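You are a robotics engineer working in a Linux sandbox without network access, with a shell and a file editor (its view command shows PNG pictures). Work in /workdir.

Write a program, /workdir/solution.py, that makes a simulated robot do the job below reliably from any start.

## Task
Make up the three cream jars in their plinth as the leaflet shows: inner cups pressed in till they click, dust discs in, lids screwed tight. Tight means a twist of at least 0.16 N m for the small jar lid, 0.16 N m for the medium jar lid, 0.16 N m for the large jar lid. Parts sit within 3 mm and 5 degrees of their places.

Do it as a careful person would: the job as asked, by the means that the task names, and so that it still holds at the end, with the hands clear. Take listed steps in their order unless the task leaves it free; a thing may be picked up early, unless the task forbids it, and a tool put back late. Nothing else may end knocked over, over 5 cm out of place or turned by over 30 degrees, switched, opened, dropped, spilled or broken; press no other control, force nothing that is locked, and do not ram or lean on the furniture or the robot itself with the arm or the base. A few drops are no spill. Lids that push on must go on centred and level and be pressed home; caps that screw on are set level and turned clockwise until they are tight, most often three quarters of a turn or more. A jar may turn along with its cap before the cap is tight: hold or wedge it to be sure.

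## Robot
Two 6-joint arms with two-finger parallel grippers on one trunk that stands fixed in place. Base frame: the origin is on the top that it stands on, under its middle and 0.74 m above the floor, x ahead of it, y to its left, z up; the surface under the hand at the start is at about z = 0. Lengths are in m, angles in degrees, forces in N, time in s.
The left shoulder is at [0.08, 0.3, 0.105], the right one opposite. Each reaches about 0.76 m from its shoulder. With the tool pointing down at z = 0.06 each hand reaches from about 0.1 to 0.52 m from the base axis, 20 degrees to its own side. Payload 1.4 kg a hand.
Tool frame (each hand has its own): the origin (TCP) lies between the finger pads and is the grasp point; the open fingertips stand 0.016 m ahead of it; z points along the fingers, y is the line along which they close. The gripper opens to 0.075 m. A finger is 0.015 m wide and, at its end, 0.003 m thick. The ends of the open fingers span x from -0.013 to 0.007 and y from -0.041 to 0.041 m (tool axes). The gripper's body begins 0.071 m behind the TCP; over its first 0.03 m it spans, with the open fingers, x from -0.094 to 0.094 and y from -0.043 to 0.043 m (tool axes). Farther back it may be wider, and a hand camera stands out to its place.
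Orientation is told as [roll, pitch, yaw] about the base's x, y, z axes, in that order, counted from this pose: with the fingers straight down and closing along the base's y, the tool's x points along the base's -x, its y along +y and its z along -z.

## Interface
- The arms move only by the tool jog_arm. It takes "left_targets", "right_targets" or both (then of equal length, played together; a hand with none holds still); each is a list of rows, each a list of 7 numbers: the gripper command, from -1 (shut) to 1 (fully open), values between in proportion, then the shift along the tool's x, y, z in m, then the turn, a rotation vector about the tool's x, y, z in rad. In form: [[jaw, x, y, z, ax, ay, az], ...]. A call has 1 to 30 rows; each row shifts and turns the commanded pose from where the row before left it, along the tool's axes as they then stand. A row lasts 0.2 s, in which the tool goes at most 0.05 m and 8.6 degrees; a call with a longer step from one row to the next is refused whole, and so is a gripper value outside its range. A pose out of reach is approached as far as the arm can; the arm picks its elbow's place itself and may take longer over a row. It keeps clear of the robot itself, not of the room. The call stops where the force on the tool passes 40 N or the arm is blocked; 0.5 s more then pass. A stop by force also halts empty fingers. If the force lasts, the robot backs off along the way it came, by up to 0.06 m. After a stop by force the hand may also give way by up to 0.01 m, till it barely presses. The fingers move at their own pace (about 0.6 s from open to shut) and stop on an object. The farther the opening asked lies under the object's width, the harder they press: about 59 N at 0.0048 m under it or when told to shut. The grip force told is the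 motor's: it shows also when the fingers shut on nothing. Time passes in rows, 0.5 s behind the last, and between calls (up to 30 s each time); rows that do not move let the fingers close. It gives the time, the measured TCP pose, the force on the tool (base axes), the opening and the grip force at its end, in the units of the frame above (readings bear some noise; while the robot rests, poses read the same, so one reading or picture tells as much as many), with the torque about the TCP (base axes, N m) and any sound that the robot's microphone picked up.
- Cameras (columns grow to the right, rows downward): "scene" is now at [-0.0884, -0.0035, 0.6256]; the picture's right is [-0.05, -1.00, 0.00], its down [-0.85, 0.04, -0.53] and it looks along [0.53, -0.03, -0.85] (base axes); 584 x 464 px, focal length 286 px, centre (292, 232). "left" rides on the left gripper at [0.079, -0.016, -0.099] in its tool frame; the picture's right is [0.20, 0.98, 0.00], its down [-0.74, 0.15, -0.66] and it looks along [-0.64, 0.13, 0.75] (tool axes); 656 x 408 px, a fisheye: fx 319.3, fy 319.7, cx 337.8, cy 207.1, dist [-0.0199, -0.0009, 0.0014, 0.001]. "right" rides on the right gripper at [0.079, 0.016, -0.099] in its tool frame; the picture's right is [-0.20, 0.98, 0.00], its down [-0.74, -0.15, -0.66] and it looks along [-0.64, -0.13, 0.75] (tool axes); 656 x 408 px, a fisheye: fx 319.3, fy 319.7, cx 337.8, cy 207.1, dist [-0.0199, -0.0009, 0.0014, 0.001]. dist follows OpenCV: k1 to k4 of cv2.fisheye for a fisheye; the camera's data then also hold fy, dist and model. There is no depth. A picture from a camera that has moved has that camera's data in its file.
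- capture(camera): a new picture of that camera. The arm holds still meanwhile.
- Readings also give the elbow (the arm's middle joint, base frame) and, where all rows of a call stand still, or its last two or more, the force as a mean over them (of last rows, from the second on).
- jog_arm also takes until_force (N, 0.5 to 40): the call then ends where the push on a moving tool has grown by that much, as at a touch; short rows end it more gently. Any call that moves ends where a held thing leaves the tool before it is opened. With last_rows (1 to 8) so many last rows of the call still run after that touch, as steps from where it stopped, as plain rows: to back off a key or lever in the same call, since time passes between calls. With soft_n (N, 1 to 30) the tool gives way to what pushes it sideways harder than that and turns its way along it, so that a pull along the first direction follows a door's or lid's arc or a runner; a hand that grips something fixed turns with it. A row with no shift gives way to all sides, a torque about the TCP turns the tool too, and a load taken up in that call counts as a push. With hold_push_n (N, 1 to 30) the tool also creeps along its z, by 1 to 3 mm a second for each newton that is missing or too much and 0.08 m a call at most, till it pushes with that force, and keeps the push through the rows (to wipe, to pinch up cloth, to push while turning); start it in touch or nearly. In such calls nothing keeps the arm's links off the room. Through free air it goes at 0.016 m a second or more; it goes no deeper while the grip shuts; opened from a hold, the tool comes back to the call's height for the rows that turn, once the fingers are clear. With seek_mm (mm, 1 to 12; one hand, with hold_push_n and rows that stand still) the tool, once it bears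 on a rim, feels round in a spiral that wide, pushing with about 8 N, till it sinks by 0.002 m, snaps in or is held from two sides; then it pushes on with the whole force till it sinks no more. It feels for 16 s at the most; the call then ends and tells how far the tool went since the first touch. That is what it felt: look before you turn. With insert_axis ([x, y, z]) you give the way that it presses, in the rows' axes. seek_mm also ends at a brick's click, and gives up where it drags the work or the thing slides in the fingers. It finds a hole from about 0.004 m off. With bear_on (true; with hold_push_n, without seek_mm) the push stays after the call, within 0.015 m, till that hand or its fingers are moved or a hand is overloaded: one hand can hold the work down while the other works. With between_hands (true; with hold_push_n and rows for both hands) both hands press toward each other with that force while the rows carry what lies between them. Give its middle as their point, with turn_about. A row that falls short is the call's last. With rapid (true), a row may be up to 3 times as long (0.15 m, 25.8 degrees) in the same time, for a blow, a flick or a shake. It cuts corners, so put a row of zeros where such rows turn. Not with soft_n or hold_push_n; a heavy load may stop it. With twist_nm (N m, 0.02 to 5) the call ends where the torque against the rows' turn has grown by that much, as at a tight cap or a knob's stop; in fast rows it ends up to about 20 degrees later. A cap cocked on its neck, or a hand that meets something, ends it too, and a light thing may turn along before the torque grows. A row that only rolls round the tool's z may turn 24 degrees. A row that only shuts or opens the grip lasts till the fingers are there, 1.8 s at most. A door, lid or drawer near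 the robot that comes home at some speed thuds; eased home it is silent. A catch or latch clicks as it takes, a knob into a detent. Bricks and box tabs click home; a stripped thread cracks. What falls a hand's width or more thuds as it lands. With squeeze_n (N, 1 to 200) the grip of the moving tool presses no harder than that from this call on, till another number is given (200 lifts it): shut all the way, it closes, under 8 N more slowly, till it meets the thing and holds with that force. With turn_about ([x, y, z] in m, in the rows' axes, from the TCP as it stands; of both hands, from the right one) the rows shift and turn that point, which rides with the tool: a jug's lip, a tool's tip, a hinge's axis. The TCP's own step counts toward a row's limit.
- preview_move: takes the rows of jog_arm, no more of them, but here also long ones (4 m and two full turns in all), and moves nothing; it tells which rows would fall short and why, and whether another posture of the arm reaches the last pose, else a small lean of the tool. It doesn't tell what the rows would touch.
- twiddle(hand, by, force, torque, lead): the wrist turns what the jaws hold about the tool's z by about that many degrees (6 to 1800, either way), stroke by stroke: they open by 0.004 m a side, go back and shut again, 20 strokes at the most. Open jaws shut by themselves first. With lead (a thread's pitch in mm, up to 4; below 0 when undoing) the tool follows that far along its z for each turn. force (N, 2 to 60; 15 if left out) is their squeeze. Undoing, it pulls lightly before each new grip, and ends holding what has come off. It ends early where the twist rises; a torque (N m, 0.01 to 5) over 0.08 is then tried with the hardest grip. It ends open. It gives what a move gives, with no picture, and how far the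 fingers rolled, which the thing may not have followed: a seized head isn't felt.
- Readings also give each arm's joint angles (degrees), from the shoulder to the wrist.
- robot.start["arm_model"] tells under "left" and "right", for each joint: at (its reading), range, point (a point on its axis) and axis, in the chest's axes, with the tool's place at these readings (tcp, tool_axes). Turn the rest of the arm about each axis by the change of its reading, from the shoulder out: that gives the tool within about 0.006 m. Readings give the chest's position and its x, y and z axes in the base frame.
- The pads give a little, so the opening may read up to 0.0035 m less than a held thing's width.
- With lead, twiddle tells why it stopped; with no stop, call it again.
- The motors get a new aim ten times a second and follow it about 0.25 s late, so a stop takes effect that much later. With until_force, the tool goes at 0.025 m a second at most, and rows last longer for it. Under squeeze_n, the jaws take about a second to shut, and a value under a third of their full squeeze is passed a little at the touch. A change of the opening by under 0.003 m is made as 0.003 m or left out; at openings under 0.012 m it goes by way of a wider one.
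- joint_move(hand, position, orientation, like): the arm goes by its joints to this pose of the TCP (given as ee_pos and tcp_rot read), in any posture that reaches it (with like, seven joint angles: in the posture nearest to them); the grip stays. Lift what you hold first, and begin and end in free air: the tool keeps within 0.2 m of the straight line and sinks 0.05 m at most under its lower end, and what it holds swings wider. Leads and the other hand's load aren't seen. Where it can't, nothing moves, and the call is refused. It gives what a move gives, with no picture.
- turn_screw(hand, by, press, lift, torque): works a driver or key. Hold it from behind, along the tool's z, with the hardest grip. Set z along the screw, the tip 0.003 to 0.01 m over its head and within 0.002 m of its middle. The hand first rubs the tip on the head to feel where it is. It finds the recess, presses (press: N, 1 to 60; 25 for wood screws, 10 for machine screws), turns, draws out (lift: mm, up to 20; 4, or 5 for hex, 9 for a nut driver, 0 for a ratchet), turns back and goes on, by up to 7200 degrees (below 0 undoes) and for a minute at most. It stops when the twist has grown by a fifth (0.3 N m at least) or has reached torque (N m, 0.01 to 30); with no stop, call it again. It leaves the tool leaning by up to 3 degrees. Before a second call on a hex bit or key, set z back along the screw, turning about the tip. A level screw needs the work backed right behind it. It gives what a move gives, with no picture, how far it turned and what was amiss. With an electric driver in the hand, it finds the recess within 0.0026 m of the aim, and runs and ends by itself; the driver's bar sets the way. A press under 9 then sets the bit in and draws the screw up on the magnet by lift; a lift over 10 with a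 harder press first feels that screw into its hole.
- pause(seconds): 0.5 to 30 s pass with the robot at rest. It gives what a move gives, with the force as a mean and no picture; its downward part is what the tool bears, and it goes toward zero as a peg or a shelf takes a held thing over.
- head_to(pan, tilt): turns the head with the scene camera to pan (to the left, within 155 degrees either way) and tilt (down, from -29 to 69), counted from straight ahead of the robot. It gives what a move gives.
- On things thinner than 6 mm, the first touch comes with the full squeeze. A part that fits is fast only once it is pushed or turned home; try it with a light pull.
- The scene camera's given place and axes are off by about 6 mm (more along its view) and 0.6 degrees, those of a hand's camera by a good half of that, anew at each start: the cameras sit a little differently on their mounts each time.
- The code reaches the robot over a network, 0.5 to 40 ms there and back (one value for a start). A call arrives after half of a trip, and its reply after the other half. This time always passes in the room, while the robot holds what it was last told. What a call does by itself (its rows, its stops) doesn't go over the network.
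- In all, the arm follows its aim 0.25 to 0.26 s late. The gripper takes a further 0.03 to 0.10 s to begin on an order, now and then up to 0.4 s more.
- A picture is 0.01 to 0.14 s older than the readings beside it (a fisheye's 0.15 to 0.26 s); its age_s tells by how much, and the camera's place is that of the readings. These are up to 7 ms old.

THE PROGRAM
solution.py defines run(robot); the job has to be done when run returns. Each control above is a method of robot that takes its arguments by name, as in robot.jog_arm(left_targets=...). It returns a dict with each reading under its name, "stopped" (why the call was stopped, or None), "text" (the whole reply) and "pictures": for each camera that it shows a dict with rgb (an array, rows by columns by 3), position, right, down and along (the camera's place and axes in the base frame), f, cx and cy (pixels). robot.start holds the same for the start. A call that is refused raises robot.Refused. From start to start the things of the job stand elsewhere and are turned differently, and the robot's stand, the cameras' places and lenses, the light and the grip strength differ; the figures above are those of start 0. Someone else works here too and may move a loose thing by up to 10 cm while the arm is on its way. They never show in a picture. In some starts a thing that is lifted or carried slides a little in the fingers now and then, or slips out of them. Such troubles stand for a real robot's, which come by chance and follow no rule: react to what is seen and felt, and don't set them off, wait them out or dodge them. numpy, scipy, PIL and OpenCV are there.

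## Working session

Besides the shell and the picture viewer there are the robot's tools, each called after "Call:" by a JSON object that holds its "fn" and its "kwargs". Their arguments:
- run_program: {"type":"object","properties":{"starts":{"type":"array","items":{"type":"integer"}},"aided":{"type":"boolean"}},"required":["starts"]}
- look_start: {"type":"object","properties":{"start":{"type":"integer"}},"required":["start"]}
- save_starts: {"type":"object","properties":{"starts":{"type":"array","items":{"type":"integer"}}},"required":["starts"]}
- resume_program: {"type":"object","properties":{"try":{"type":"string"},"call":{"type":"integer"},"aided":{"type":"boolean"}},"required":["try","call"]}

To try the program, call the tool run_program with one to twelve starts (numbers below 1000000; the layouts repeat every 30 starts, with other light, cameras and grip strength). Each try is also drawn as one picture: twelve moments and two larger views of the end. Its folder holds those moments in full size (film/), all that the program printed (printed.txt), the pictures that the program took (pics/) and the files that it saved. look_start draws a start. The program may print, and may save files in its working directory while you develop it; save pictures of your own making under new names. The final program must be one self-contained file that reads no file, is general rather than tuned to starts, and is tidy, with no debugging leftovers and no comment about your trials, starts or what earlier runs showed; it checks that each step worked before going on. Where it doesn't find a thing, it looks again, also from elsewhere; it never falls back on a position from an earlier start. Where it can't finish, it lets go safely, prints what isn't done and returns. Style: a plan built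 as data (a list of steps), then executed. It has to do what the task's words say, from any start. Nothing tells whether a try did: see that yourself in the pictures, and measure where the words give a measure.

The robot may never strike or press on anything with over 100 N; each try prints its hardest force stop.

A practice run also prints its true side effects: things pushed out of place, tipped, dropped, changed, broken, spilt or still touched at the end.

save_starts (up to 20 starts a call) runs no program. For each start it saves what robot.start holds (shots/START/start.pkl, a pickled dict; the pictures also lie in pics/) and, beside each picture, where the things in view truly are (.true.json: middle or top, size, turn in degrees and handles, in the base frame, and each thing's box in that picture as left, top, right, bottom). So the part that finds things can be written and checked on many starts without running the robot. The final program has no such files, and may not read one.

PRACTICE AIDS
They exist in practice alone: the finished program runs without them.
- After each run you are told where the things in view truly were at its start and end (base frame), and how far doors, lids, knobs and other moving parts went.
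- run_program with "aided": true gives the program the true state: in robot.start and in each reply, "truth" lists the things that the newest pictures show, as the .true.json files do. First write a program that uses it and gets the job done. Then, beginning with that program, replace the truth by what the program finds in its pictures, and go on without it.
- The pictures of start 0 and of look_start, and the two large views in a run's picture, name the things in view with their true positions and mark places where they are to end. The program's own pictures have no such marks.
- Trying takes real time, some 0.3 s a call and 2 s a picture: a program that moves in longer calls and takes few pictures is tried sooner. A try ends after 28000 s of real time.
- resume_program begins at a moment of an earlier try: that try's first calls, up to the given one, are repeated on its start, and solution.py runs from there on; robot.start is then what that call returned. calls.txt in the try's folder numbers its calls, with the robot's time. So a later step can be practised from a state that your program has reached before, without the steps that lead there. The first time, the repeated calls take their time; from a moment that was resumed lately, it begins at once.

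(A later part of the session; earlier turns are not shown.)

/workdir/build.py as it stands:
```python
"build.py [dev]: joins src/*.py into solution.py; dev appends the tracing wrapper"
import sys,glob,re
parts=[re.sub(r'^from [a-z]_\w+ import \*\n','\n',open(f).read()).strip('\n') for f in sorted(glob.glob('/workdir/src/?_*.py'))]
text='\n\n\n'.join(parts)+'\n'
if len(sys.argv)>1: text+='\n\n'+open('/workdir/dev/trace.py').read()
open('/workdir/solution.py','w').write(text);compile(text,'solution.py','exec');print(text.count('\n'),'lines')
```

```bash
cd /workdir; for d in runs/03[0-2]_*; do awk -v d=${d##*_} '/STEP press/{n=0} /  push /{n++; l=$0; if(s){match($0,/F\[[^]]*\]/); split(substr($0,RSTART+2,RLENGTH-3),f,", "); printf "%d:%s/%.0f ", n,$4,f[3]; s=0}} /snap/{s=1} END{printf "%s | ", d}' $d/log.txt; done; echo; for f in runs/030_start0 runs/028_start3 runs/028_start5; do grep "push 30" $f/log.txt | cut -c1-120 | head -6; echo; done
```

```text
12:24/17 3:24/16 4:28/21 start0 | 3:24/18 3:24/16 4:28/22 start10 | 4:28/20 4:28/20 4:28/22 start12 | 3:24/18 3:24/18 start19 | 3:24/17 4:28/20 4:28/19 start22 | 3:24/17 3:24/16 start23 | 3:24/19 3:24/17 4:28/20 start24 | 3:24/16 3:24/18 4:28/21 start28 | 3:24/19 3:24/18 3:24/16 start3 | 4:28/21 3:24/17 3:24/18 start5 | 4:28/22 4:28/20 3:24/16 start6 | 4:28/22 4:28/21 3:24/18 start7 | 3:24/17 4:28/21 3:24/16 start60 | 3:24/17 3:24/17 3:24/17 start61 | 4:28/21 3:24/16 3:24/17 start62 | 3:24/18 3:24/17 3:24/17 start63 | 4:28/22 4:28/21 3:24/15 start64 | 3:24/16 3:24/17 3:24/18 start65 | 3:24/19 4:28/21 3:24/17 start66 | 4:28/21 3:24/18 3:24/17 start67 | 3:24/18 4:28/20 3:24/18 start68 | 3:24/18 3:24/17 3:24/16 start69 | 3:24/18 3:24/17 3:24/18 start70 | 3:24/17 3:24/17 3:24/17 start71 | 4:28/21 3:24/18 start72 | 3:24/18 4:28/21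 3:24/18 start73 | 4:28/20 3:24/18 3:24/19 start74 | 4:28/22 3:24/17 3:24/17 start75 | 3:24/18 3:24/16 3:24/17 start76 | 5:30/24 3:24/17 3:24/18 start77 | 4:28/22 3:24/16 4:28/20 start78 | 4:28/22 3:24/18 3:24/19 start79 | 4:28/21 4:28/21 3:24/18 start80 | 3:24/18 4:28/20 4:28/21 start90 | 3:24/16 3:24/17 3:24/17 start91 | 4:28/23 3:24/18 3:24/17 start93 | 
438 533   push 30 r p[353.  -83.6  85.6] ff0.1 q6 54 room 21 F[-1.78, 2.24, 25.66] M-0.04 w41.1
439 534   push 30 r p[352.7 -84.1  85. ] ff0.7 q6 54 room 21 F[-2.09, 1.09, 26.75] M-0.01 w41.1
440 535   push 30 r p[352.4 -84.2  83.8] ff0.4 q6 54 room 22 F[-2.87, 1.14, 27.89] M-0.04 w41.1
441 536   push 30 r p[352.5 -84.4  82. ] ff0.6 q6 54 room 22 F[-3.28, 1.59, 28.92] M-0.07 w41.1
442 537   push 30 r p[352.5 -84.4  81.7] ff0.1 q6 54 room 22 F[-3.05, 1.2, 29.92] M-0.04 w41.1

419 503   push 30 r p[347.9 -82.8  77.1] ff0.0 q6 3 room 25 F[0.24, -0.05, 25.36] M0.1 w33.6
420 504   push 30 r p[346.7 -83.3  75.9] ff0.0 q6 3 room 26 F[-0.08, -0.68, 27.41] M0.06 w33.6
421 505   push 30 r p[346.9 -83.5  75.5] ff0.0 q6 3 room 26 F[-0.67, -1.18, 28.27] M0.08 w33.6
422 506   push 30 r p[346.6 -83.4  74.7] ff0.2 q6 3 room 26 F[-0.88, -0.81, 28.86] M0.03 w33.4
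423 507   push 30 r p[346.7 -83.3  73.7] ff0.1 q6 3 room 26 F[0.01, -1.04, 30.32] M0.1 w33.4
444 532   push 30 r p[345.9 -80.8  78.2] ff1.4 q6 -61 room 28 F[0.17, -2.87, 25.5] M0.04 w33.1

620 803   push 30 r p[346.2 -31.7  78.3] ff0.5 q6 74 room 22 F[-2.71, 1.27, 24.44] M-0.06 w39.6
621 804   push 30 r p[346.2 -32.1  77.5] ff0.7 q6 74 room 23 F[-3.9, 0.84, 26.56] M-0.05 w39.6
622 806   push 30 r p[345.8 -32.3  76.9] ff1.0 q6 74 room 23 F[-4.38, 0.13, 27.57] M-0.02 w39.6
623 807   push 30 r p[346.1 -32.7  75.3] ff1.0 q6 74 room 23 F[-4.38, 0.5, 28.32] M-0.04 w39.8
624 808   push 30 r p[346.4 -33.1  73.3] ff1.0 q6 74 room 24 F[-4.59, 0.69, 28.88] M-0.04 w39.6
653 838   push 30 r p[347.9 -31.6  46.8] ff0.0 q6 9 room 23 F[-1.24, 1.21, 21.89] M-0.02 w42.1
```

```bash
cd /workdir; cp -r src bak/src_10; python3 build.py dev
```

```text
2441 lines
```

Call:
{"fn": "run_program", "kwargs": {"starts": [72,1035,1076,1119,1132,1102,1117,1009,1063,1106,1112,1108]}}

```text
start 72: the program ran to its end; ended at 1194 s after 982 calls; force stops 0; side effects: none; picture: runs/040_start72/film.png
truly, at the start (base frame, m): small outer jar middle [0.247, 0.223, 0.027], turned -52.0 degrees; small dust disc middle [0.14, -0.138, 0.008], turned 107.0 degrees; medium outer jar middle [0.434, 0.071, 0.03], turned 74.0 degrees; medium dust disc middle [0.433, -0.038, 0.016], turned 109.0 degrees; large outer jar middle [0.238, 0.361, 0.031], turned -30.0 degrees; large dust disc middle [0.413, -0.157, 0.016], turned -37.0 degrees; small inner cup middle [0.448, 0.288, 0.025], turned -101.0 degrees; small jar lid middle [0.281, -0.212, 0.021], turned -5.0 degrees; medium inner cup middle [0.176, -0.048, 0.02], turned 23.0 degrees; medium jar lid middle [0.522,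 -0.281, 0.013], turned 59.0 degrees; large inner cup middle [0.155, 0.075, 0.021], turned -91.0 degrees; large jar lid middle [0.398, -0.353, 0.013], turned 45.0 degrees; jar plinth middle [0.343, 0.045, 0.02], turned -90.0 degrees; kit board middle [0.345, 0.045, 0.004], turned -90.0 degrees; teal t-shirt middle [0.447, 0.568, 0.044], its own corners (two of the hem, then the upper outer ends) [[0.353, 0.559, 0.004], [0.457, 0.587, 0.002], [0.366, 0.439, 0.012], [0.378, 0.627, 0.001]], the middle of its top edge [0.557, 0.535, 0.004], 12% lying open; cream jar leaflet middle [0.608, 0.075, 0.133], turned -89.0 degrees
truly, at the end (base frame, m): small outer jar middle [0.348, 0.129, 0.041], turned -1.0 degrees; medium outer jar middle [0.348, 0.053, 0.044], turned 89.0 degrees; large outer jar middle [0.347, -0.031, 0.045], turned 180.0 degrees; large dust disc middle [0.347, -0.031, 0.072], turned -29.0 degrees; small jar lid middle [0.348, 0.129, 0.064], turned 4.0 degrees; medium jar lid middle [0.348, 0.053, 0.069], turned 38.0 degrees; large inner cup middle [0.347, -0.031, 0.049], turned 115.0 degrees; large jar lid middle [0.347, -0.031, 0.072], turned 25.0 degrees; teal t-shirt middle [0.447, 0.568, 0.044], its own corners (two of the hem, then the upper outer ends) [[0.353, 0.559, 0.004], [0.457, 0.587, 0.002], [0.366, 0.439, 0.012], [0.378, 0.627, 0.001]], the middle of its top edge [0.557, 0.535, 0.004], 12% lying open
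All three jars are made up.
calls 982 time 1194 real 1514

start 1035: the program ran to its end; ended at 1318 s after 1052 calls; force stops 0; side effects: none; picture: runs/040_start1035/film.png
truly, at the start (base frame, m): small outer jar middle [0.294, 0.326, 0.027], turned 151.0 degrees; small dust disc middle [0.212, -0.171, 0.016], turned -144.0 degrees; medium outer jar middle [0.459, 0.172, 0.03], turned 166.0 degrees; medium dust disc middle [0.352, -0.161, 0.016], turned 176.0 degrees; large outer jar middle [0.206, 0.214, 0.031], turned -129.0 degrees; large dust disc middle [0.444, 0.053, 0.016], turned 81.0 degrees; small inner cup middle [0.214, 0.122, 0.025], turned -94.0 degrees; small jar lid middle [0.198, -0.292, 0.017], turned 55.0 degrees; medium inner cup middle [0.185, 0.025, 0.022], turned 18.0 degrees; medium jar lid middle [0.53, -0.256, 0.013], turned -98.0 degrees; large inner cup middle [0.099, -0.034, 0.021], turned -156.0 degrees; large jar lid middle [0.408, -0.328, 0.013], turned 67.0 degrees; jar plinth middle [0.343, 0.045, 0.02], turned -90.0 degrees; kit board middle [0.345, 0.045, 0.004], turned -90.0 degrees; teal t-shirt middle [0.447, 0.568, 0.044], its own corners (two of the hem, then the upper outer ends) [[0.353, 0.559, 0.004], [0.457, 0.587, 0.002], [0.366, 0.439, 0.012], [0.378, 0.627, 0.001]], the middle of its top edge [0.557, 0.535, 0.004], 12% lying open; cream jar leaflet middle [0.618, 0.02, 0.133], turned -91.0 degrees
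truly, at the end (base frame, m): small outer jar middle [0.348, 0.129, 0.041], turned 90.0 degrees; medium outer jar middle [0.349, 0.053, 0.044], turned -90.0 degrees; large outer jar middle [0.348, -0.031, 0.045], turned 0.0 degrees; large dust disc middle [0.348, -0.03, 0.072], turned 23.0 degrees; small jar lid middle [0.348, 0.129, 0.064], turned 63.0 degrees; medium jar lid middle [0.349, 0.053, 0.069], turned -100.0 degrees; large inner cup middle [0.348, -0.031, 0.049], turned -66.0 degrees; large jar lid middle [0.348, -0.031, 0.072], turned 77.0 degrees; teal t-shirt middle [0.447, 0.568, 0.044], its own corners (two of the hem, then the upper outer ends) [[0.353, 0.559, 0.004], [0.457, 0.587, 0.002], [0.366, 0.439, 0.012], [0.378, 0.627, 0.001]], the middle of its top edge [0.557, 0.535, 0.004], 12% lying open
put in the large outer jar: it does not come down on the bench
press the large inner cup home: it has not clicked home
All three jars are made up.
calls 1052 time 1318 real 1775

start 1076: the program ran to its end; ended at 1229 s after 990 calls; force stops 0; side effects: none; picture: runs/040_start1076/film.png
truly, at the start (base frame, m): small outer jar middle [0.151, 0.208, 0.019], turned -146.0 degrees; small dust disc middle [0.155, -0.145, 0.008], turned -107.0 degrees; medium outer jar middle [0.451, 0.252, 0.03], turned -74.0 degrees; medium dust disc middle [0.457, -0.173, 0.016], turned -41.0 degrees; large outer jar middle [0.283, 0.316, 0.031], turned -10.0 degrees; large dust disc middle [0.435, -0.003, 0.016], turned 79.0 degrees; small inner cup middle [0.253, 0.171, 0.025], turned -27.0 degrees; small jar lid middle [0.218, -0.219, 0.021], turned 54.0 degrees; medium inner cup middle [0.208, 0.059, 0.028], turned -159.0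 degrees; medium jar lid middle [0.35, -0.236, 0.021], turned 86.0 degrees; large inner cup middle [0.123, 0.02, 0.021], turned -89.0 degrees; large jar lid middle [0.455, -0.275, 0.021], turned 2.0 degrees; jar plinth middle [0.343, 0.045, 0.02], turned -90.0 degrees; kit board middle [0.345, 0.045, 0.004], turned -90.0 degrees; teal t-shirt middle [0.447, 0.568, 0.044], its own corners (two of the hem, then the upper outer ends) [[0.353, 0.559, 0.004], [0.457, 0.587, 0.002], [0.366, 0.439, 0.012], [0.378, 0.627, 0.001]], the middle of its top edge [0.557, 0.535, 0.004], 12% lying open; cream jar leaflet middle [0.606, 0.056, 0.133], turned -88.0 degrees
truly, at the end (base frame, m): small outer jar middle [0.348, 0.129, 0.041], turned 180.0 degrees; medium outer jar middle [0.348, 0.053, 0.044], turned 179.0 degrees; large outer jar middle [0.348, -0.031, 0.045], turned -180.0 degrees; large dust disc middle [0.347, -0.031, 0.072], turned 60.0 degrees; small jar lid middle [0.348, 0.129, 0.064], turned 5.0 degrees; medium jar lid middle [0.348, 0.053, 0.069], turned 52.0 degrees; large inner cup middle [0.348, -0.031, 0.049], turned -6.0 degrees; large jar lid middle [0.348, -0.031, 0.072], turned -37.0 degrees; teal t-shirt middle [0.447, 0.568, 0.044], its own corners (two of the hem, then the upper outer ends) [[0.353, 0.559, 0.004], [0.457, 0.587, 0.002], [0.366, 0.439, 0.012], [0.378, 0.627, 0.001]], the middle of its top edge [0.557, 0.535, 0.004], 12% lying open
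All three jars are made up.
calls 990 time 1229 real 1764

start 1119: the program ran to its end; ended at 1107 s after 864 calls; force stops 0; side effects: none; picture: runs/040_start1119/film.png
truly, at the start (base frame, m): small outer jar middle [0.362, 0.247, 0.027], turned -7.0 degrees; small dust disc middle [0.15, -0.148, 0.008], turned 4.0 degrees; medium outer jar middle [0.438, -0.032, 0.03], turned 111.0 degrees; medium dust disc middle [0.435, -0.16, 0.016], turned -167.0 degrees; large outer jar middle [0.275, 0.287, 0.03], turned -36.0 degrees; large dust disc middle [0.424, -0.234, 0.016], turned 27.0 degrees; small inner cup middle [0.251, 0.011, 0.025], turned -149.0 degrees; small jar lid middle [0.269, -0.4, 0.018], turned 165.0 degrees; medium inner cup middle [0.072, -0.146, 0.02], turned 126.0 degrees; medium jar lid middle [0.32, -0.311, 0.021], turned -84.0 degrees; large inner cup middle [0.169, -0.008, 0.021], turned -106.0 degrees; large jar lid middle [0.35, -0.407, 0.018], turned -81.0 degrees; teal t-shirt middle [0.447, 0.468, 0.044], its own corners (two of the hem, then the upper outer ends) [[0.353, 0.459, 0.004], [0.457, 0.487, 0.002], [0.366, 0.339, 0.012], [0.378, 0.527, 0.001]], the middle of its top edge [0.557, 0.435, 0.004], 12% lying open; jar plinth middle [0.343, -0.055, 0.02], turned -90.0 degrees; kit board middle [0.345, -0.055, 0.004], turned -90.0 degrees; cream jar leaflet middle [0.615, -0.082, 0.133], turned -91.0 degrees
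truly, at the end (base frame, m): small outer jar middle [0.348, 0.028, 0.041], turned -90.0 degrees; medium outer jar middle [0.348, -0.048, 0.044], turned 179.0 degrees; medium dust disc middle [0.348, -0.048, 0.069], turned -141.0 degrees; large outer jar middle [0.347, -0.131, 0.045], turned 90.0 degrees; large dust disc middle [0.347, -0.132, 0.072], turned 24.0 degrees; small jar lid middle [0.348, 0.028, 0.064], turned -151.0 degrees; medium inner cup middle [0.348, -0.048, 0.047], turned 166.0 degrees; medium jar lid middle [0.348, -0.048, 0.069], turned -124.0 degrees; large inner cup middle [0.347, -0.131, 0.049], turned -135.0 degrees; large jar lid middle [0.347, -0.131, 0.072], turned -100.0 degrees; teal t-shirt middle [0.447, 0.468, 0.044], its own corners (two of the hem, then the upper outer ends) [[0.353, 0.459, 0.004], [0.457, 0.487, 0.002], [0.366, 0.339, 0.012], [0.378, 0.527, 0.001]], the middle of its top edge [0.557, 0.435, 0.004], 12% lying open
All three jars are made up.
calls 864 time 1108 real 1500

start 1132: the program ran to its end; ended at 1353 s after 1074 calls; force stops 0; side effects: none; picture: runs/040_start1132/film.png
truly, at the start (base frame, m): small outer jar middle [0.218, 0.109, 0.027], turned -155.0 degrees; small dust disc middle [0.097, -0.062, 0.008], turned 167.0 degrees; medium outer jar middle [0.45, 0.151, 0.03], turned -12.0 degrees; medium dust disc middle [0.385, -0.229, 0.016], turned -86.0 degrees; large outer jar middle [0.267, 0.225, 0.031], turned -176.0 degrees; large dust disc middle [0.445, -0.066, 0.016], turned -12.0 degrees; small inner cup middle [0.392, 0.273, 0.025], turned 89.0 degrees; small jar lid middle [0.308, -0.325, 0.021], turned -108.0 degrees; medium inner cup middle [0.162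, -0.029, 0.018], turned -95.0 degrees; medium jar lid middle [0.499, -0.344, 0.018], turned -174.0 degrees; large inner cup middle [0.258, -0.181, 0.029], turned -14.0 degrees; large jar lid middle [0.336, -0.436, 0.013], turned 26.0 degrees; teal t-shirt middle [0.447, 0.468, 0.044], its own corners (two of the hem, then the upper outer ends) [[0.353, 0.459, 0.004], [0.457, 0.487, 0.002], [0.366, 0.339, 0.012], [0.378, 0.527, 0.001]], the middle of its top edge [0.557, 0.435, 0.004], 12% lying open; jar plinth middle [0.343, -0.055, 0.02], turned -90.0 degrees; kit board middle [0.345, -0.055, 0.004], turned -90.0 degrees; cream jar leaflet middle [0.601, -0.086, 0.133], turned -89.0 degrees
truly, at the end (base frame, m): small outer jar middle [0.348, 0.029, 0.041], turned -91.0 degrees; small dust disc middle [0.348, 0.029, 0.064], turned 171.0 degrees; medium outer jar middle [0.348, -0.047, 0.044], turned 179.0 degrees; medium dust disc middle [0.348, -0.047, 0.069], turned -120.0 degrees; large outer jar middle [0.348, -0.131, 0.045], turned -1.0 degrees; large dust disc middle [0.348, -0.131, 0.072], turned 31.0 degrees; small inner cup middle [0.348, 0.029, 0.045], turned 47.0 degrees; small jar lid middle [0.348, 0.029, 0.064], turned -119.0 degrees; medium inner cup middle [0.348, -0.047, 0.047], turned -106.0 degrees; medium jar lid middle [0.348, -0.047, 0.069], turned 156.0 degrees; large inner cup middle [0.348, -0.131, 0.049], turned -14.0 degrees; large jar lid middle [0.348, -0.131, 0.072], turned -5.0 degrees; teal t-shirt middle [0.447, 0.468, 0.044], its own corners (two of the hem, then the upper outer ends) [[0.353, 0.459, 0.004], [0.457, 0.487, 0.002], [0.366, 0.339, 0.012], [0.378, 0.527, 0.001]], the middle of its top edge [0.557, 0.435, 0.004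], 12% lying open
All three jars are made up.
calls 1074 time 1353 real 1733

start 1102: the program ran to its end; ended at 1318 s after 1058 calls; force stops 0; side effects: none; picture: runs/040_start1102/film.png
truly, at the start (base frame, m): small outer jar middle [0.218, 0.109, 0.027], turned -155.0 degrees; small dust disc middle [0.097, -0.062, 0.008], turned 167.0 degrees; medium outer jar middle [0.45, 0.151, 0.03], turned -12.0 degrees; medium dust disc middle [0.385, -0.229, 0.016], turned -86.0 degrees; large outer jar middle [0.267, 0.225, 0.031], turned -176.0 degrees; large dust disc middle [0.445, -0.066, 0.016], turned -12.0 degrees; small inner cup middle [0.392, 0.273, 0.025], turned 89.0 degrees; small jar lid middle [0.308, -0.325, 0.021], turned -108.0 degrees; medium inner cup middle [0.162, -0.029, 0.018], turned -95.0 degrees; medium jar lid middle [0.499, -0.344, 0.018], turned -174.0 degrees; large inner cup middle [0.258, -0.181, 0.029], turned -14.0 degrees; large jar lid middle [0.336, -0.436, 0.013], turned 26.0 degrees; teal t-shirt middle [0.447, 0.468, 0.044], its own corners (two of the hem, then the upper outer ends) [[0.353, 0.459, 0.004], [0.457, 0.487, 0.002], [0.366, 0.339, 0.012], [0.378, 0.527, 0.001]], the middle of its top edge [0.557, 0.435, 0.004], 12% lying open; jar plinth middle [0.343, -0.055, 0.02], turned -90.0 degrees; kit board middle [0.345, -0.055, 0.004], turned -90.0 degrees; cream jar leaflet middle [0.601, -0.086, 0.133], turned -89.0 degrees
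truly, at the end (base frame, m): small outer jar middle [0.348, 0.029, 0.041], turned -90.0 degrees; small dust disc middle [0.348, 0.029, 0.064], turned 169.0 degrees; medium outer jar middle [0.348, -0.047, 0.044], turned -91.0 degrees; medium dust disc middle [0.348, -0.048, 0.069], turned -140.0 degrees; large outer jar middle [0.348, -0.131, 0.045], turned -1.0 degrees; large dust disc middle [0.347, -0.131, 0.072], turned 30.0 degrees; small inner cup middle [0.348, 0.029, 0.045], turned 57.0 degrees; small jar lid middle [0.348, 0.029, 0.064], turned -119.0 degrees; medium inner cup middle [0.348, -0.047, 0.047], turned 154.0 degrees; medium jar lid middle [0.348, -0.047, 0.069], turned 157.0 degrees; large inner cup middle [0.348, -0.131, 0.049], turned -16.0 degrees; large jar lid middle [0.348, -0.131, 0.072], turned -6.0 degrees; teal t-shirt middle [0.447, 0.468, 0.044], its own corners (two of the hem, then the upper outer ends) [[0.353, 0.459, 0.004], [0.457, 0.487, 0.002], [0.366, 0.339, 0.012], [0.378, 0.527, 0.001]], the middle of its top edge [0.557, 0.435, 0.004], 12% lying open
All three jars are made up.
calls 1058 time 1318 real 1724

start 1117: the program ran to its end; ended at 1285 s after 1008 calls; force stops 0; side effects: none; picture: runs/040_start1117/film.png
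truly, at the start (base frame, m): small outer jar middle [0.258, 0.301, 0.027], turned 4.0 degrees; small dust disc middle [0.094, -0.155, 0.008], turned 112.0 degrees; medium outer jar middle [0.435, 0.18, 0.03], turned 25.0 degrees; medium dust disc middle [0.331, -0.143, 0.016], turned 0.0 degrees; large outer jar middle [0.25, 0.435, 0.023], turned 39.0 degrees; large dust disc middle [0.471, -0.04, 0.016], turned -177.0 degrees; small inner cup middle [0.222, 0.149, 0.025], turned -70.0 degrees; small jar lid middle [0.23, -0.214, 0.021], turned -14.0 degrees; medium inner cup middle [0.238, 0.013, 0.028], turned 85.0 degrees; medium jar lid middle [0.444, -0.248, 0.021], turned 117.0 degrees; large inner cup middle [0.112, -0.05, 0.021], turned 87.0 degrees; large jar lid middle [0.354, -0.311, 0.017], turned -16.0 degrees; jar plinth middle [0.343, 0.045, 0.02], turned -90.0 degrees; kit board middle [0.345, 0.045, 0.004], turned -90.0 degrees; teal t-shirt middle [0.447, 0.568, 0.044], its own corners (two of the hem, then the upper outer ends) [[0.353, 0.559, 0.004], [0.457, 0.587, 0.002], [0.366, 0.439, 0.012], [0.378, 0.627, 0.001]], the middle of its top edge [0.557, 0.535, 0.004], 12% lying open; cream jar leaflet middle [0.608, 0.045, 0.133], turned -90.0 degrees
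truly, at the end (base frame, m): small outer jar middle [0.348, 0.129, 0.041], turned 0.0 degrees; medium outer jar middle [0.348, 0.052, 0.044], turned 90.0 degrees; large outer jar middle [0.348, -0.031, 0.045], turned 179.0 degrees; large dust disc middle [0.348, -0.031, 0.072], turned 160.0 degrees; small jar lid middle [0.348, 0.129, 0.064], turned -11.0 degrees; medium jar lid middle [0.348, 0.052, 0.069], turned 110.0 degrees; large inner cup middle [0.348, -0.031, 0.049], turned 168.0 degrees; large jar lid middle [0.348, -0.031, 0.072], turned -36.0 degrees; teal t-shirt middle [0.447, 0.568, 0.044], its own corners (two of the hem, then the upper outer ends) [[0.353, 0.559, 0.004], [0.457, 0.587, 0.002], [0.366, 0.439, 0.012], [0.378, 0.627, 0.001]], the middle of its top edge [0.557, 0.535, 0.004], 12% lying open
All three jars are made up.
calls 1008 time 1285 real 1656

start 1009: the program ran to its end; ended at 1150 s after 940 calls; force stops 0; side effects: none; picture: runs/040_start1009/film.png
truly, at the start (base frame, m): small outer jar middle [0.219, 0.366, 0.027], turned -33.0 degrees; small dust disc middle [0.267, 0.02, 0.016], turned -97.0 degrees; medium outer jar middle [0.444, 0.341, 0.03], turned -157.0 degrees; medium dust disc middle [0.439, 0.046, 0.016], turned -129.0 degrees; large outer jar middle [0.31, 0.419, 0.031], turned -120.0 degrees; large dust disc middle [0.333, -0.03, 0.016], turned -99.0 degrees; small inner cup middle [0.166, 0.218, 0.014], turned -92.0 degrees; small jar lid middle [0.295, -0.116, 0.021], turned 60.0 degrees; medium inner cup middle [0.249, 0.155, 0.028], turned -90.0 degrees; medium jar lid middle [0.35, -0.201, 0.018], turned -41.0 degrees; large inner cup middle [0.178, 0.108, 0.021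], turned -5.0 degrees; large jar lid middle [0.456, -0.199, 0.019], turned 77.0 degrees; jar plinth middle [0.343, 0.145, 0.02], turned -90.0 degrees; kit board middle [0.345, 0.145, 0.004], turned -90.0 degrees; cream jar leaflet middle [0.615, 0.119, 0.133], turned -92.0 degrees; teal t-shirt middle [0.447, 0.668, 0.044], its own corners (two of the hem, then the upper outer ends) [[0.353, 0.659, 0.004], [0.457, 0.687, 0.002], [0.366, 0.539, 0.012], [0.378, 0.727, 0.001]], the middle of its top edge [0.557, 0.635, 0.004], 12% lying open
truly, at the end (base frame, m): small outer jar middle [0.348, 0.229, 0.041], turned -90.0 degrees; medium outer jar middle [0.348, 0.153, 0.044], turned 179.0 degrees; large outer jar middle [0.348, 0.069, 0.045], turned 180.0 degrees; small jar lid middle [0.348, 0.229, 0.064], turned -51.0 degrees; medium jar lid middle [0.348, 0.153, 0.069], turned 7.0 degrees; large jar lid middle [0.348, 0.069, 0.072], turned 99.0 degrees; teal t-shirt middle [0.447, 0.668, 0.044], its own corners (two of the hem, then the upper outer ends) [[0.353, 0.659, 0.004], [0.457, 0.687, 0.002], [0.366, 0.539, 0.012], [0.378, 0.727, 0.001]], the middle of its top edge [0.557, 0.635, 0.004], 12% lying open; jar plinth middle [0.343, 0.145, 0.02], turned -90.0 degrees; kit board middle [0.345, 0.145, 0.004], turned -90.0 degrees
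All three jars are made up.
calls 940 time 1150 real 1536

start 1063: the program ran to its end; ended at 1206 s after 935 calls; force stops 0; side effects: none; picture: runs/040_start1063/film.png
truly, at the start (base frame, m): small outer jar middle [0.212, 0.164, 0.027], turned 155.0 degrees; small dust disc middle [0.211, -0.149, 0.016], turned -100.0 degrees; medium outer jar middle [0.307, 0.195, 0.03], turned 176.0 degrees; medium dust disc middle [0.39, -0.206, 0.016], turned 19.0 degrees; large outer jar middle [0.256, 0.312, 0.031], turned 148.0 degrees; large dust disc middle [0.384, 0.097, 0.016], turned -86.0 degrees; small inner cup middle [0.162, 0.102, 0.025], turned -155.0 degrees; small jar lid middle [0.195, -0.232, 0.021], turned -160.0 degrees; medium inner cup middle [0.06, -0.12, 0.02], turned -121.0 degrees; medium jar lid middle [0.285, -0.281, 0.021], turned -90.0 degrees; large inner cup middle [0.146, -0.073, 0.027], turned 29.0 degrees; large jar lid middle [0.394, -0.338, 0.021], turned 75.0 degrees; teal t-shirt middle [0.397, 0.518, 0.044], its own corners (two of the hem, then the upper outer ends) [[0.303, 0.509, 0.004], [0.407, 0.537, 0.002], [0.316, 0.389, 0.012], [0.328, 0.577, 0.001]], the middle of its top edge [0.507, 0.485, 0.004], 12% lying open; jar plinth middle [0.293, -0.005, 0.02], turned -90.0 degrees; cream jar leaflet middle [0.555, -0.005, 0.133], turned -90.0 degrees; kit board middle [0.295, -0.005, 0.004], turned -90.0 degrees
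truly, at the end (base frame, m): small outer jar middle [0.298, 0.079, 0.041], turned 179.0 degrees; medium outer jar middle [0.298, 0.003, 0.044], turned 89.0 degrees; medium dust disc middle [0.298, 0.003, 0.069], turned 61.0 degrees; large outer jar middle [0.298, -0.081, 0.045], turned 89.0 degrees; large dust disc middle [0.297, -0.081, 0.072], turned -136.0 degrees; small jar lid middle [0.298, 0.079, 0.064], turned -152.0 degrees; medium inner cup middle [0.298, 0.003, 0.047], turned 18.0 degrees; medium jar lid middle [0.298, 0.003, 0.069], turned -131.0 degrees; large inner cup middle [0.298, -0.081, 0.049], turned 66.0 degrees; large jar lid middle [0.298, -0.081, 0.072], turned 44.0 degrees; teal t-shirt middle [0.397, 0.518, 0.044], its own corners (two of the hem, then the upper outer ends) [[0.303, 0.509, 0.004], [0.407, 0.537, 0.002], [0.316, 0.389, 0.012], [0.328, 0.577, 0.001]], the middle of its top edge [0.507, 0.485, 0.004], 12% lying open
All three jars are made up.
calls 935 time 1206 real 1591

start 1106: the program ran to its end; ended at 1220 s after 973 calls; force stops 0; side effects: none; picture: runs/040_start1106/film.png
truly, at the start (base frame, m): small outer jar middle [0.151, 0.208, 0.019], turned -146.0 degrees; small dust disc middle [0.155, -0.145, 0.008], turned -107.0 degrees; medium outer jar middle [0.451, 0.252, 0.03], turned -74.0 degrees; medium dust disc middle [0.457, -0.173, 0.016], turned -41.0 degrees; large outer jar middle [0.283, 0.316, 0.031], turned -10.0 degrees; large dust disc middle [0.435, -0.003, 0.016], turned 79.0 degrees; small inner cup middle [0.253, 0.171, 0.025], turned -27.0 degrees; small jar lid middle [0.218, -0.219, 0.021], turned 54.0 degrees; medium inner cup middle [0.208, 0.059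, 0.028], turned -159.0 degrees; medium jar lid middle [0.35, -0.236, 0.021], turned 86.0 degrees; large inner cup middle [0.123, 0.02, 0.021], turned -89.0 degrees; large jar lid middle [0.455, -0.275, 0.021], turned 2.0 degrees; jar plinth middle [0.343, 0.045, 0.02], turned -90.0 degrees; kit board middle [0.345, 0.045, 0.004], turned -90.0 degrees; teal t-shirt middle [0.447, 0.568, 0.044], its own corners (two of the hem, then the upper outer ends) [[0.353, 0.559, 0.004], [0.457, 0.587, 0.002], [0.366, 0.439, 0.012], [0.378, 0.627, 0.001]], the middle of its top edge [0.557, 0.535, 0.004], 12% lying open; cream jar leaflet middle [0.606, 0.056, 0.133], turned -88.0 degrees
truly, at the end (base frame, m): small outer jar middle [0.348, 0.129, 0.041], turned 180.0 degrees; medium outer jar middle [0.348, 0.054, 0.044], turned 0.0 degrees; large outer jar middle [0.348, -0.031, 0.045], turned -180.0 degrees; large dust disc middle [0.347, -0.031, 0.072], turned 70.0 degrees; small jar lid middle [0.348, 0.129, 0.064], turned 20.0 degrees; medium jar lid middle [0.348, 0.054, 0.069], turned 76.0 degrees; large inner cup middle [0.348, -0.031, 0.049], turned 116.0 degrees; large jar lid middle [0.348, -0.031, 0.072], turned -38.0 degrees; teal t-shirt middle [0.447, 0.568, 0.044], its own corners (two of the hem, then the upper outer ends) [[0.353, 0.559, 0.004], [0.457, 0.587, 0.002], [0.366, 0.439, 0.012], [0.378, 0.627, 0.001]], the middle of its top edge [0.557, 0.535, 0.004], 12% lying open
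All three jars are made up.
calls 973 time 1220 real 1646

start 1112: the program ran to its end; ended at 1206 s after 986 calls; force stops 0; side effects: none; picture: runs/040_start1112/film.png
truly, at the start (base frame, m): small outer jar middle [0.253, 0.264, 0.027], turned -1.0 degrees; small dust disc middle [0.143, -0.015, 0.008], turned 36.0 degrees; medium outer jar middle [0.453, 0.136, 0.03], turned -178.0 degrees; medium dust disc middle [0.449, -0.109, 0.016], turned 62.0 degrees; large outer jar middle [0.372, 0.316, 0.031], turned -61.0 degrees; large dust disc middle [0.361, -0.209, 0.016], turned -79.0 degrees; small inner cup middle [0.265, 0.12, 0.025], turned 69.0 degrees; small jar lid middle [0.196, -0.239, 0.018], turned 101.0 degrees; medium inner cup middle [0.251, -0.067, 0.028], turned 113.0 degrees; medium jar lid middle [0.521, -0.367, 0.013], turned -100.0 degrees; large inner cup middle [0.231, -0.139, 0.029], turned 103.0 degrees; large jar lid middle [0.387, -0.419, 0.013], turned 90.0 degrees; teal t-shirt middle [0.447, 0.518, 0.044], its own corners (two of the hem, then the upper outer ends) [[0.353, 0.509, 0.004], [0.457, 0.537, 0.002], [0.366, 0.389, 0.012], [0.378, 0.577, 0.001]], the middle of its top edge [0.557, 0.485, 0.004], 12% lying open; jar plinth middle [0.343, -0.005, 0.02], turned -90.0 degrees; kit board middle [0.345, -0.005, 0.004], turned -90.0 degrees; cream jar leaflet middle [0.603, -0.034, 0.133], turned -89.0 degrees
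truly, at the end (base frame, m): small outer jar middle [0.348, 0.079, 0.041], turned -1.0 degrees; medium outer jar middle [0.348, 0.003, 0.044], turned -91.0 degrees; medium dust disc middle [0.348, 0.003, 0.069], turned 105.0 degrees; large outer jar middle [0.348, -0.081, 0.045], turned -90.0 degrees; large dust disc middle [0.348, -0.081, 0.072], turned -141.0 degrees; small jar lid middle [0.348, 0.079, 0.064], turned 70.0 degrees; medium inner cup middle [0.348, 0.003, 0.047], turned -60.0 degrees; medium jar lid middle [0.348, 0.003, 0.069], turned 169.0 degrees; large inner cup middle [0.348, -0.081, 0.049], turned 91.0 degrees; large jar lid middle [0.348, -0.081, 0.072], turned 69.0 degrees; teal t-shirt middle [0.447, 0.518, 0.044], its own corners (two of the hem, then the upper outer ends) [[0.353, 0.509, 0.004], [0.457, 0.537, 0.002], [0.366, 0.389, 0.012], [0.378, 0.577, 0.001]], the middle of its top edge [0.557, 0.485, 0.004], 12% lying open
put in the medium inner cup: it has slid askew in the fingers
All three jars are made up.
calls 986 time 1206 real 1618

start 1108: the program ran to its end; ended at 1296 s after 1117 calls; force stops 0; side effects: none; picture: runs/040_start1108/film.png
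truly, at the start (base frame, m): small outer jar middle [0.183, 0.25, 0.023], turned 129.0 degrees; small dust disc middle [0.255, -0.078, 0.016], turned -34.0 degrees; medium outer jar middle [0.408, 0.246, 0.03], turned 79.0 degrees; medium dust disc middle [0.465, -0.099, 0.016], turned -178.0 degrees; large outer jar middle [0.303, 0.294, 0.031], turned 165.0 degrees; large dust disc middle [0.461, -0.001, 0.016], turned 31.0 degrees; small inner cup middle [0.243, 0.151, 0.025], turned -59.0 degrees; small jar lid middle [0.261, -0.3, 0.018], turned -107.0 degrees; medium inner cup middle [0.147, -0.101, 0.02], turned 60.0 degrees; medium jar lid middle [0.526, -0.233, 0.013], turned -162.0 degrees; large inner cup middle [0.119, 0.036, 0.021], turned 75.0 degrees; large jar lid middle [0.4, -0.356, 0.013], turned -140.0 degrees; jar plinth middle [0.343, 0.045, 0.02], turned -90.0 degrees; kit board middle [0.345, 0.045, 0.004], turned -90.0 degrees; cream jar leaflet middle [0.615, 0.11, 0.133], turned -90.0 degrees; teal t-shirt middle [0.447, 0.568, 0.044], its own corners (two of the hem, then the upper outer ends) [[0.353, 0.559, 0.004], [0.457, 0.587, 0.002], [0.366, 0.439, 0.012], [0.378, 0.627, 0.001]], the middle of its top edge [0.557, 0.535, 0.004], 12% lying open
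truly, at the end (base frame, m): small outer jar middle [0.348, 0.129, 0.041], turned 89.0 degrees; medium outer jar middle [0.348, 0.053, 0.044], turned 89.0 degrees; large outer jar middle [0.348, -0.031, 0.045], turned 179.0 degrees; large dust disc middle [0.348, -0.031, 0.072], turned 42.0 degrees; small jar lid middle [0.348, 0.129, 0.064], turned -106.0 degrees; medium jar lid middle [0.348, 0.053, 0.069], turned 121.0 degrees; large inner cup middle [0.348, -0.031, 0.049], turned 107.0 degrees; large jar lid middle [0.348, -0.031, 0.072], turned -160.0 degrees; teal t-shirt middle [0.447, 0.568, 0.044], its own corners (two of the hem, then the upper outer ends) [[0.353, 0.559, 0.004], [0.457, 0.587, 0.002], [0.366, 0.439, 0.012], [0.378, 0.627, 0.001]], the middle of its top edge [0.557, 0.535, 0.004], 12% lying open
put on the medium jar lid: the fingers met something on the way down
All three jars are made up.
calls 1117 time 1296 real 1698
```

```bash
cd /workdir && ls && wc -l src/*.py && ls runs | tail -20 && cat build.py
```

```text
bak
build.py
dev
ov.py
ov2.py
pics
runs
shots
solution.py
src
start0
   103 src/a_math.py
   269 src/b_shapes.py
   197 src/c_vision.py
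   290 src/d_arm.py
   126 src/e_bench.py
   268 src/f_search.py
   256 src/g_moves.py
   220 src/h_grasps.py
   283 src/i_cell.py
   320 src/j_steps.py
  2332 total
032_start76
032_start77
032_start78
032_start79
032_start80
032_start90
032_start91
032_start93
040_start1009
040_start1035
040_start1063
040_start1076
040_start1102
040_start1106
040_start1108
040_start1112
040_start1117
040_start1119
040_start1132
040_start72
"build.py [dev]: joins src/*.py into solution.py; dev appends the tracing wrapper"
import sys,glob,re
parts=[re.sub(r'^from [a-z]_\w+ import \*\n','\n',open(f).read()).strip('\n') for f in sorted(glob.glob('/workdir/src/?_*.py'))]
text='\n\n\n'.join(parts)+'\n'
if len(sys.argv)>1: text+='\n\n'+open('/workdir/dev/trace.py').read()
open('/workdir/solution.py','w').write(text);compile(text,'solution.py','exec');print(text.count('\n'),'lines')
```

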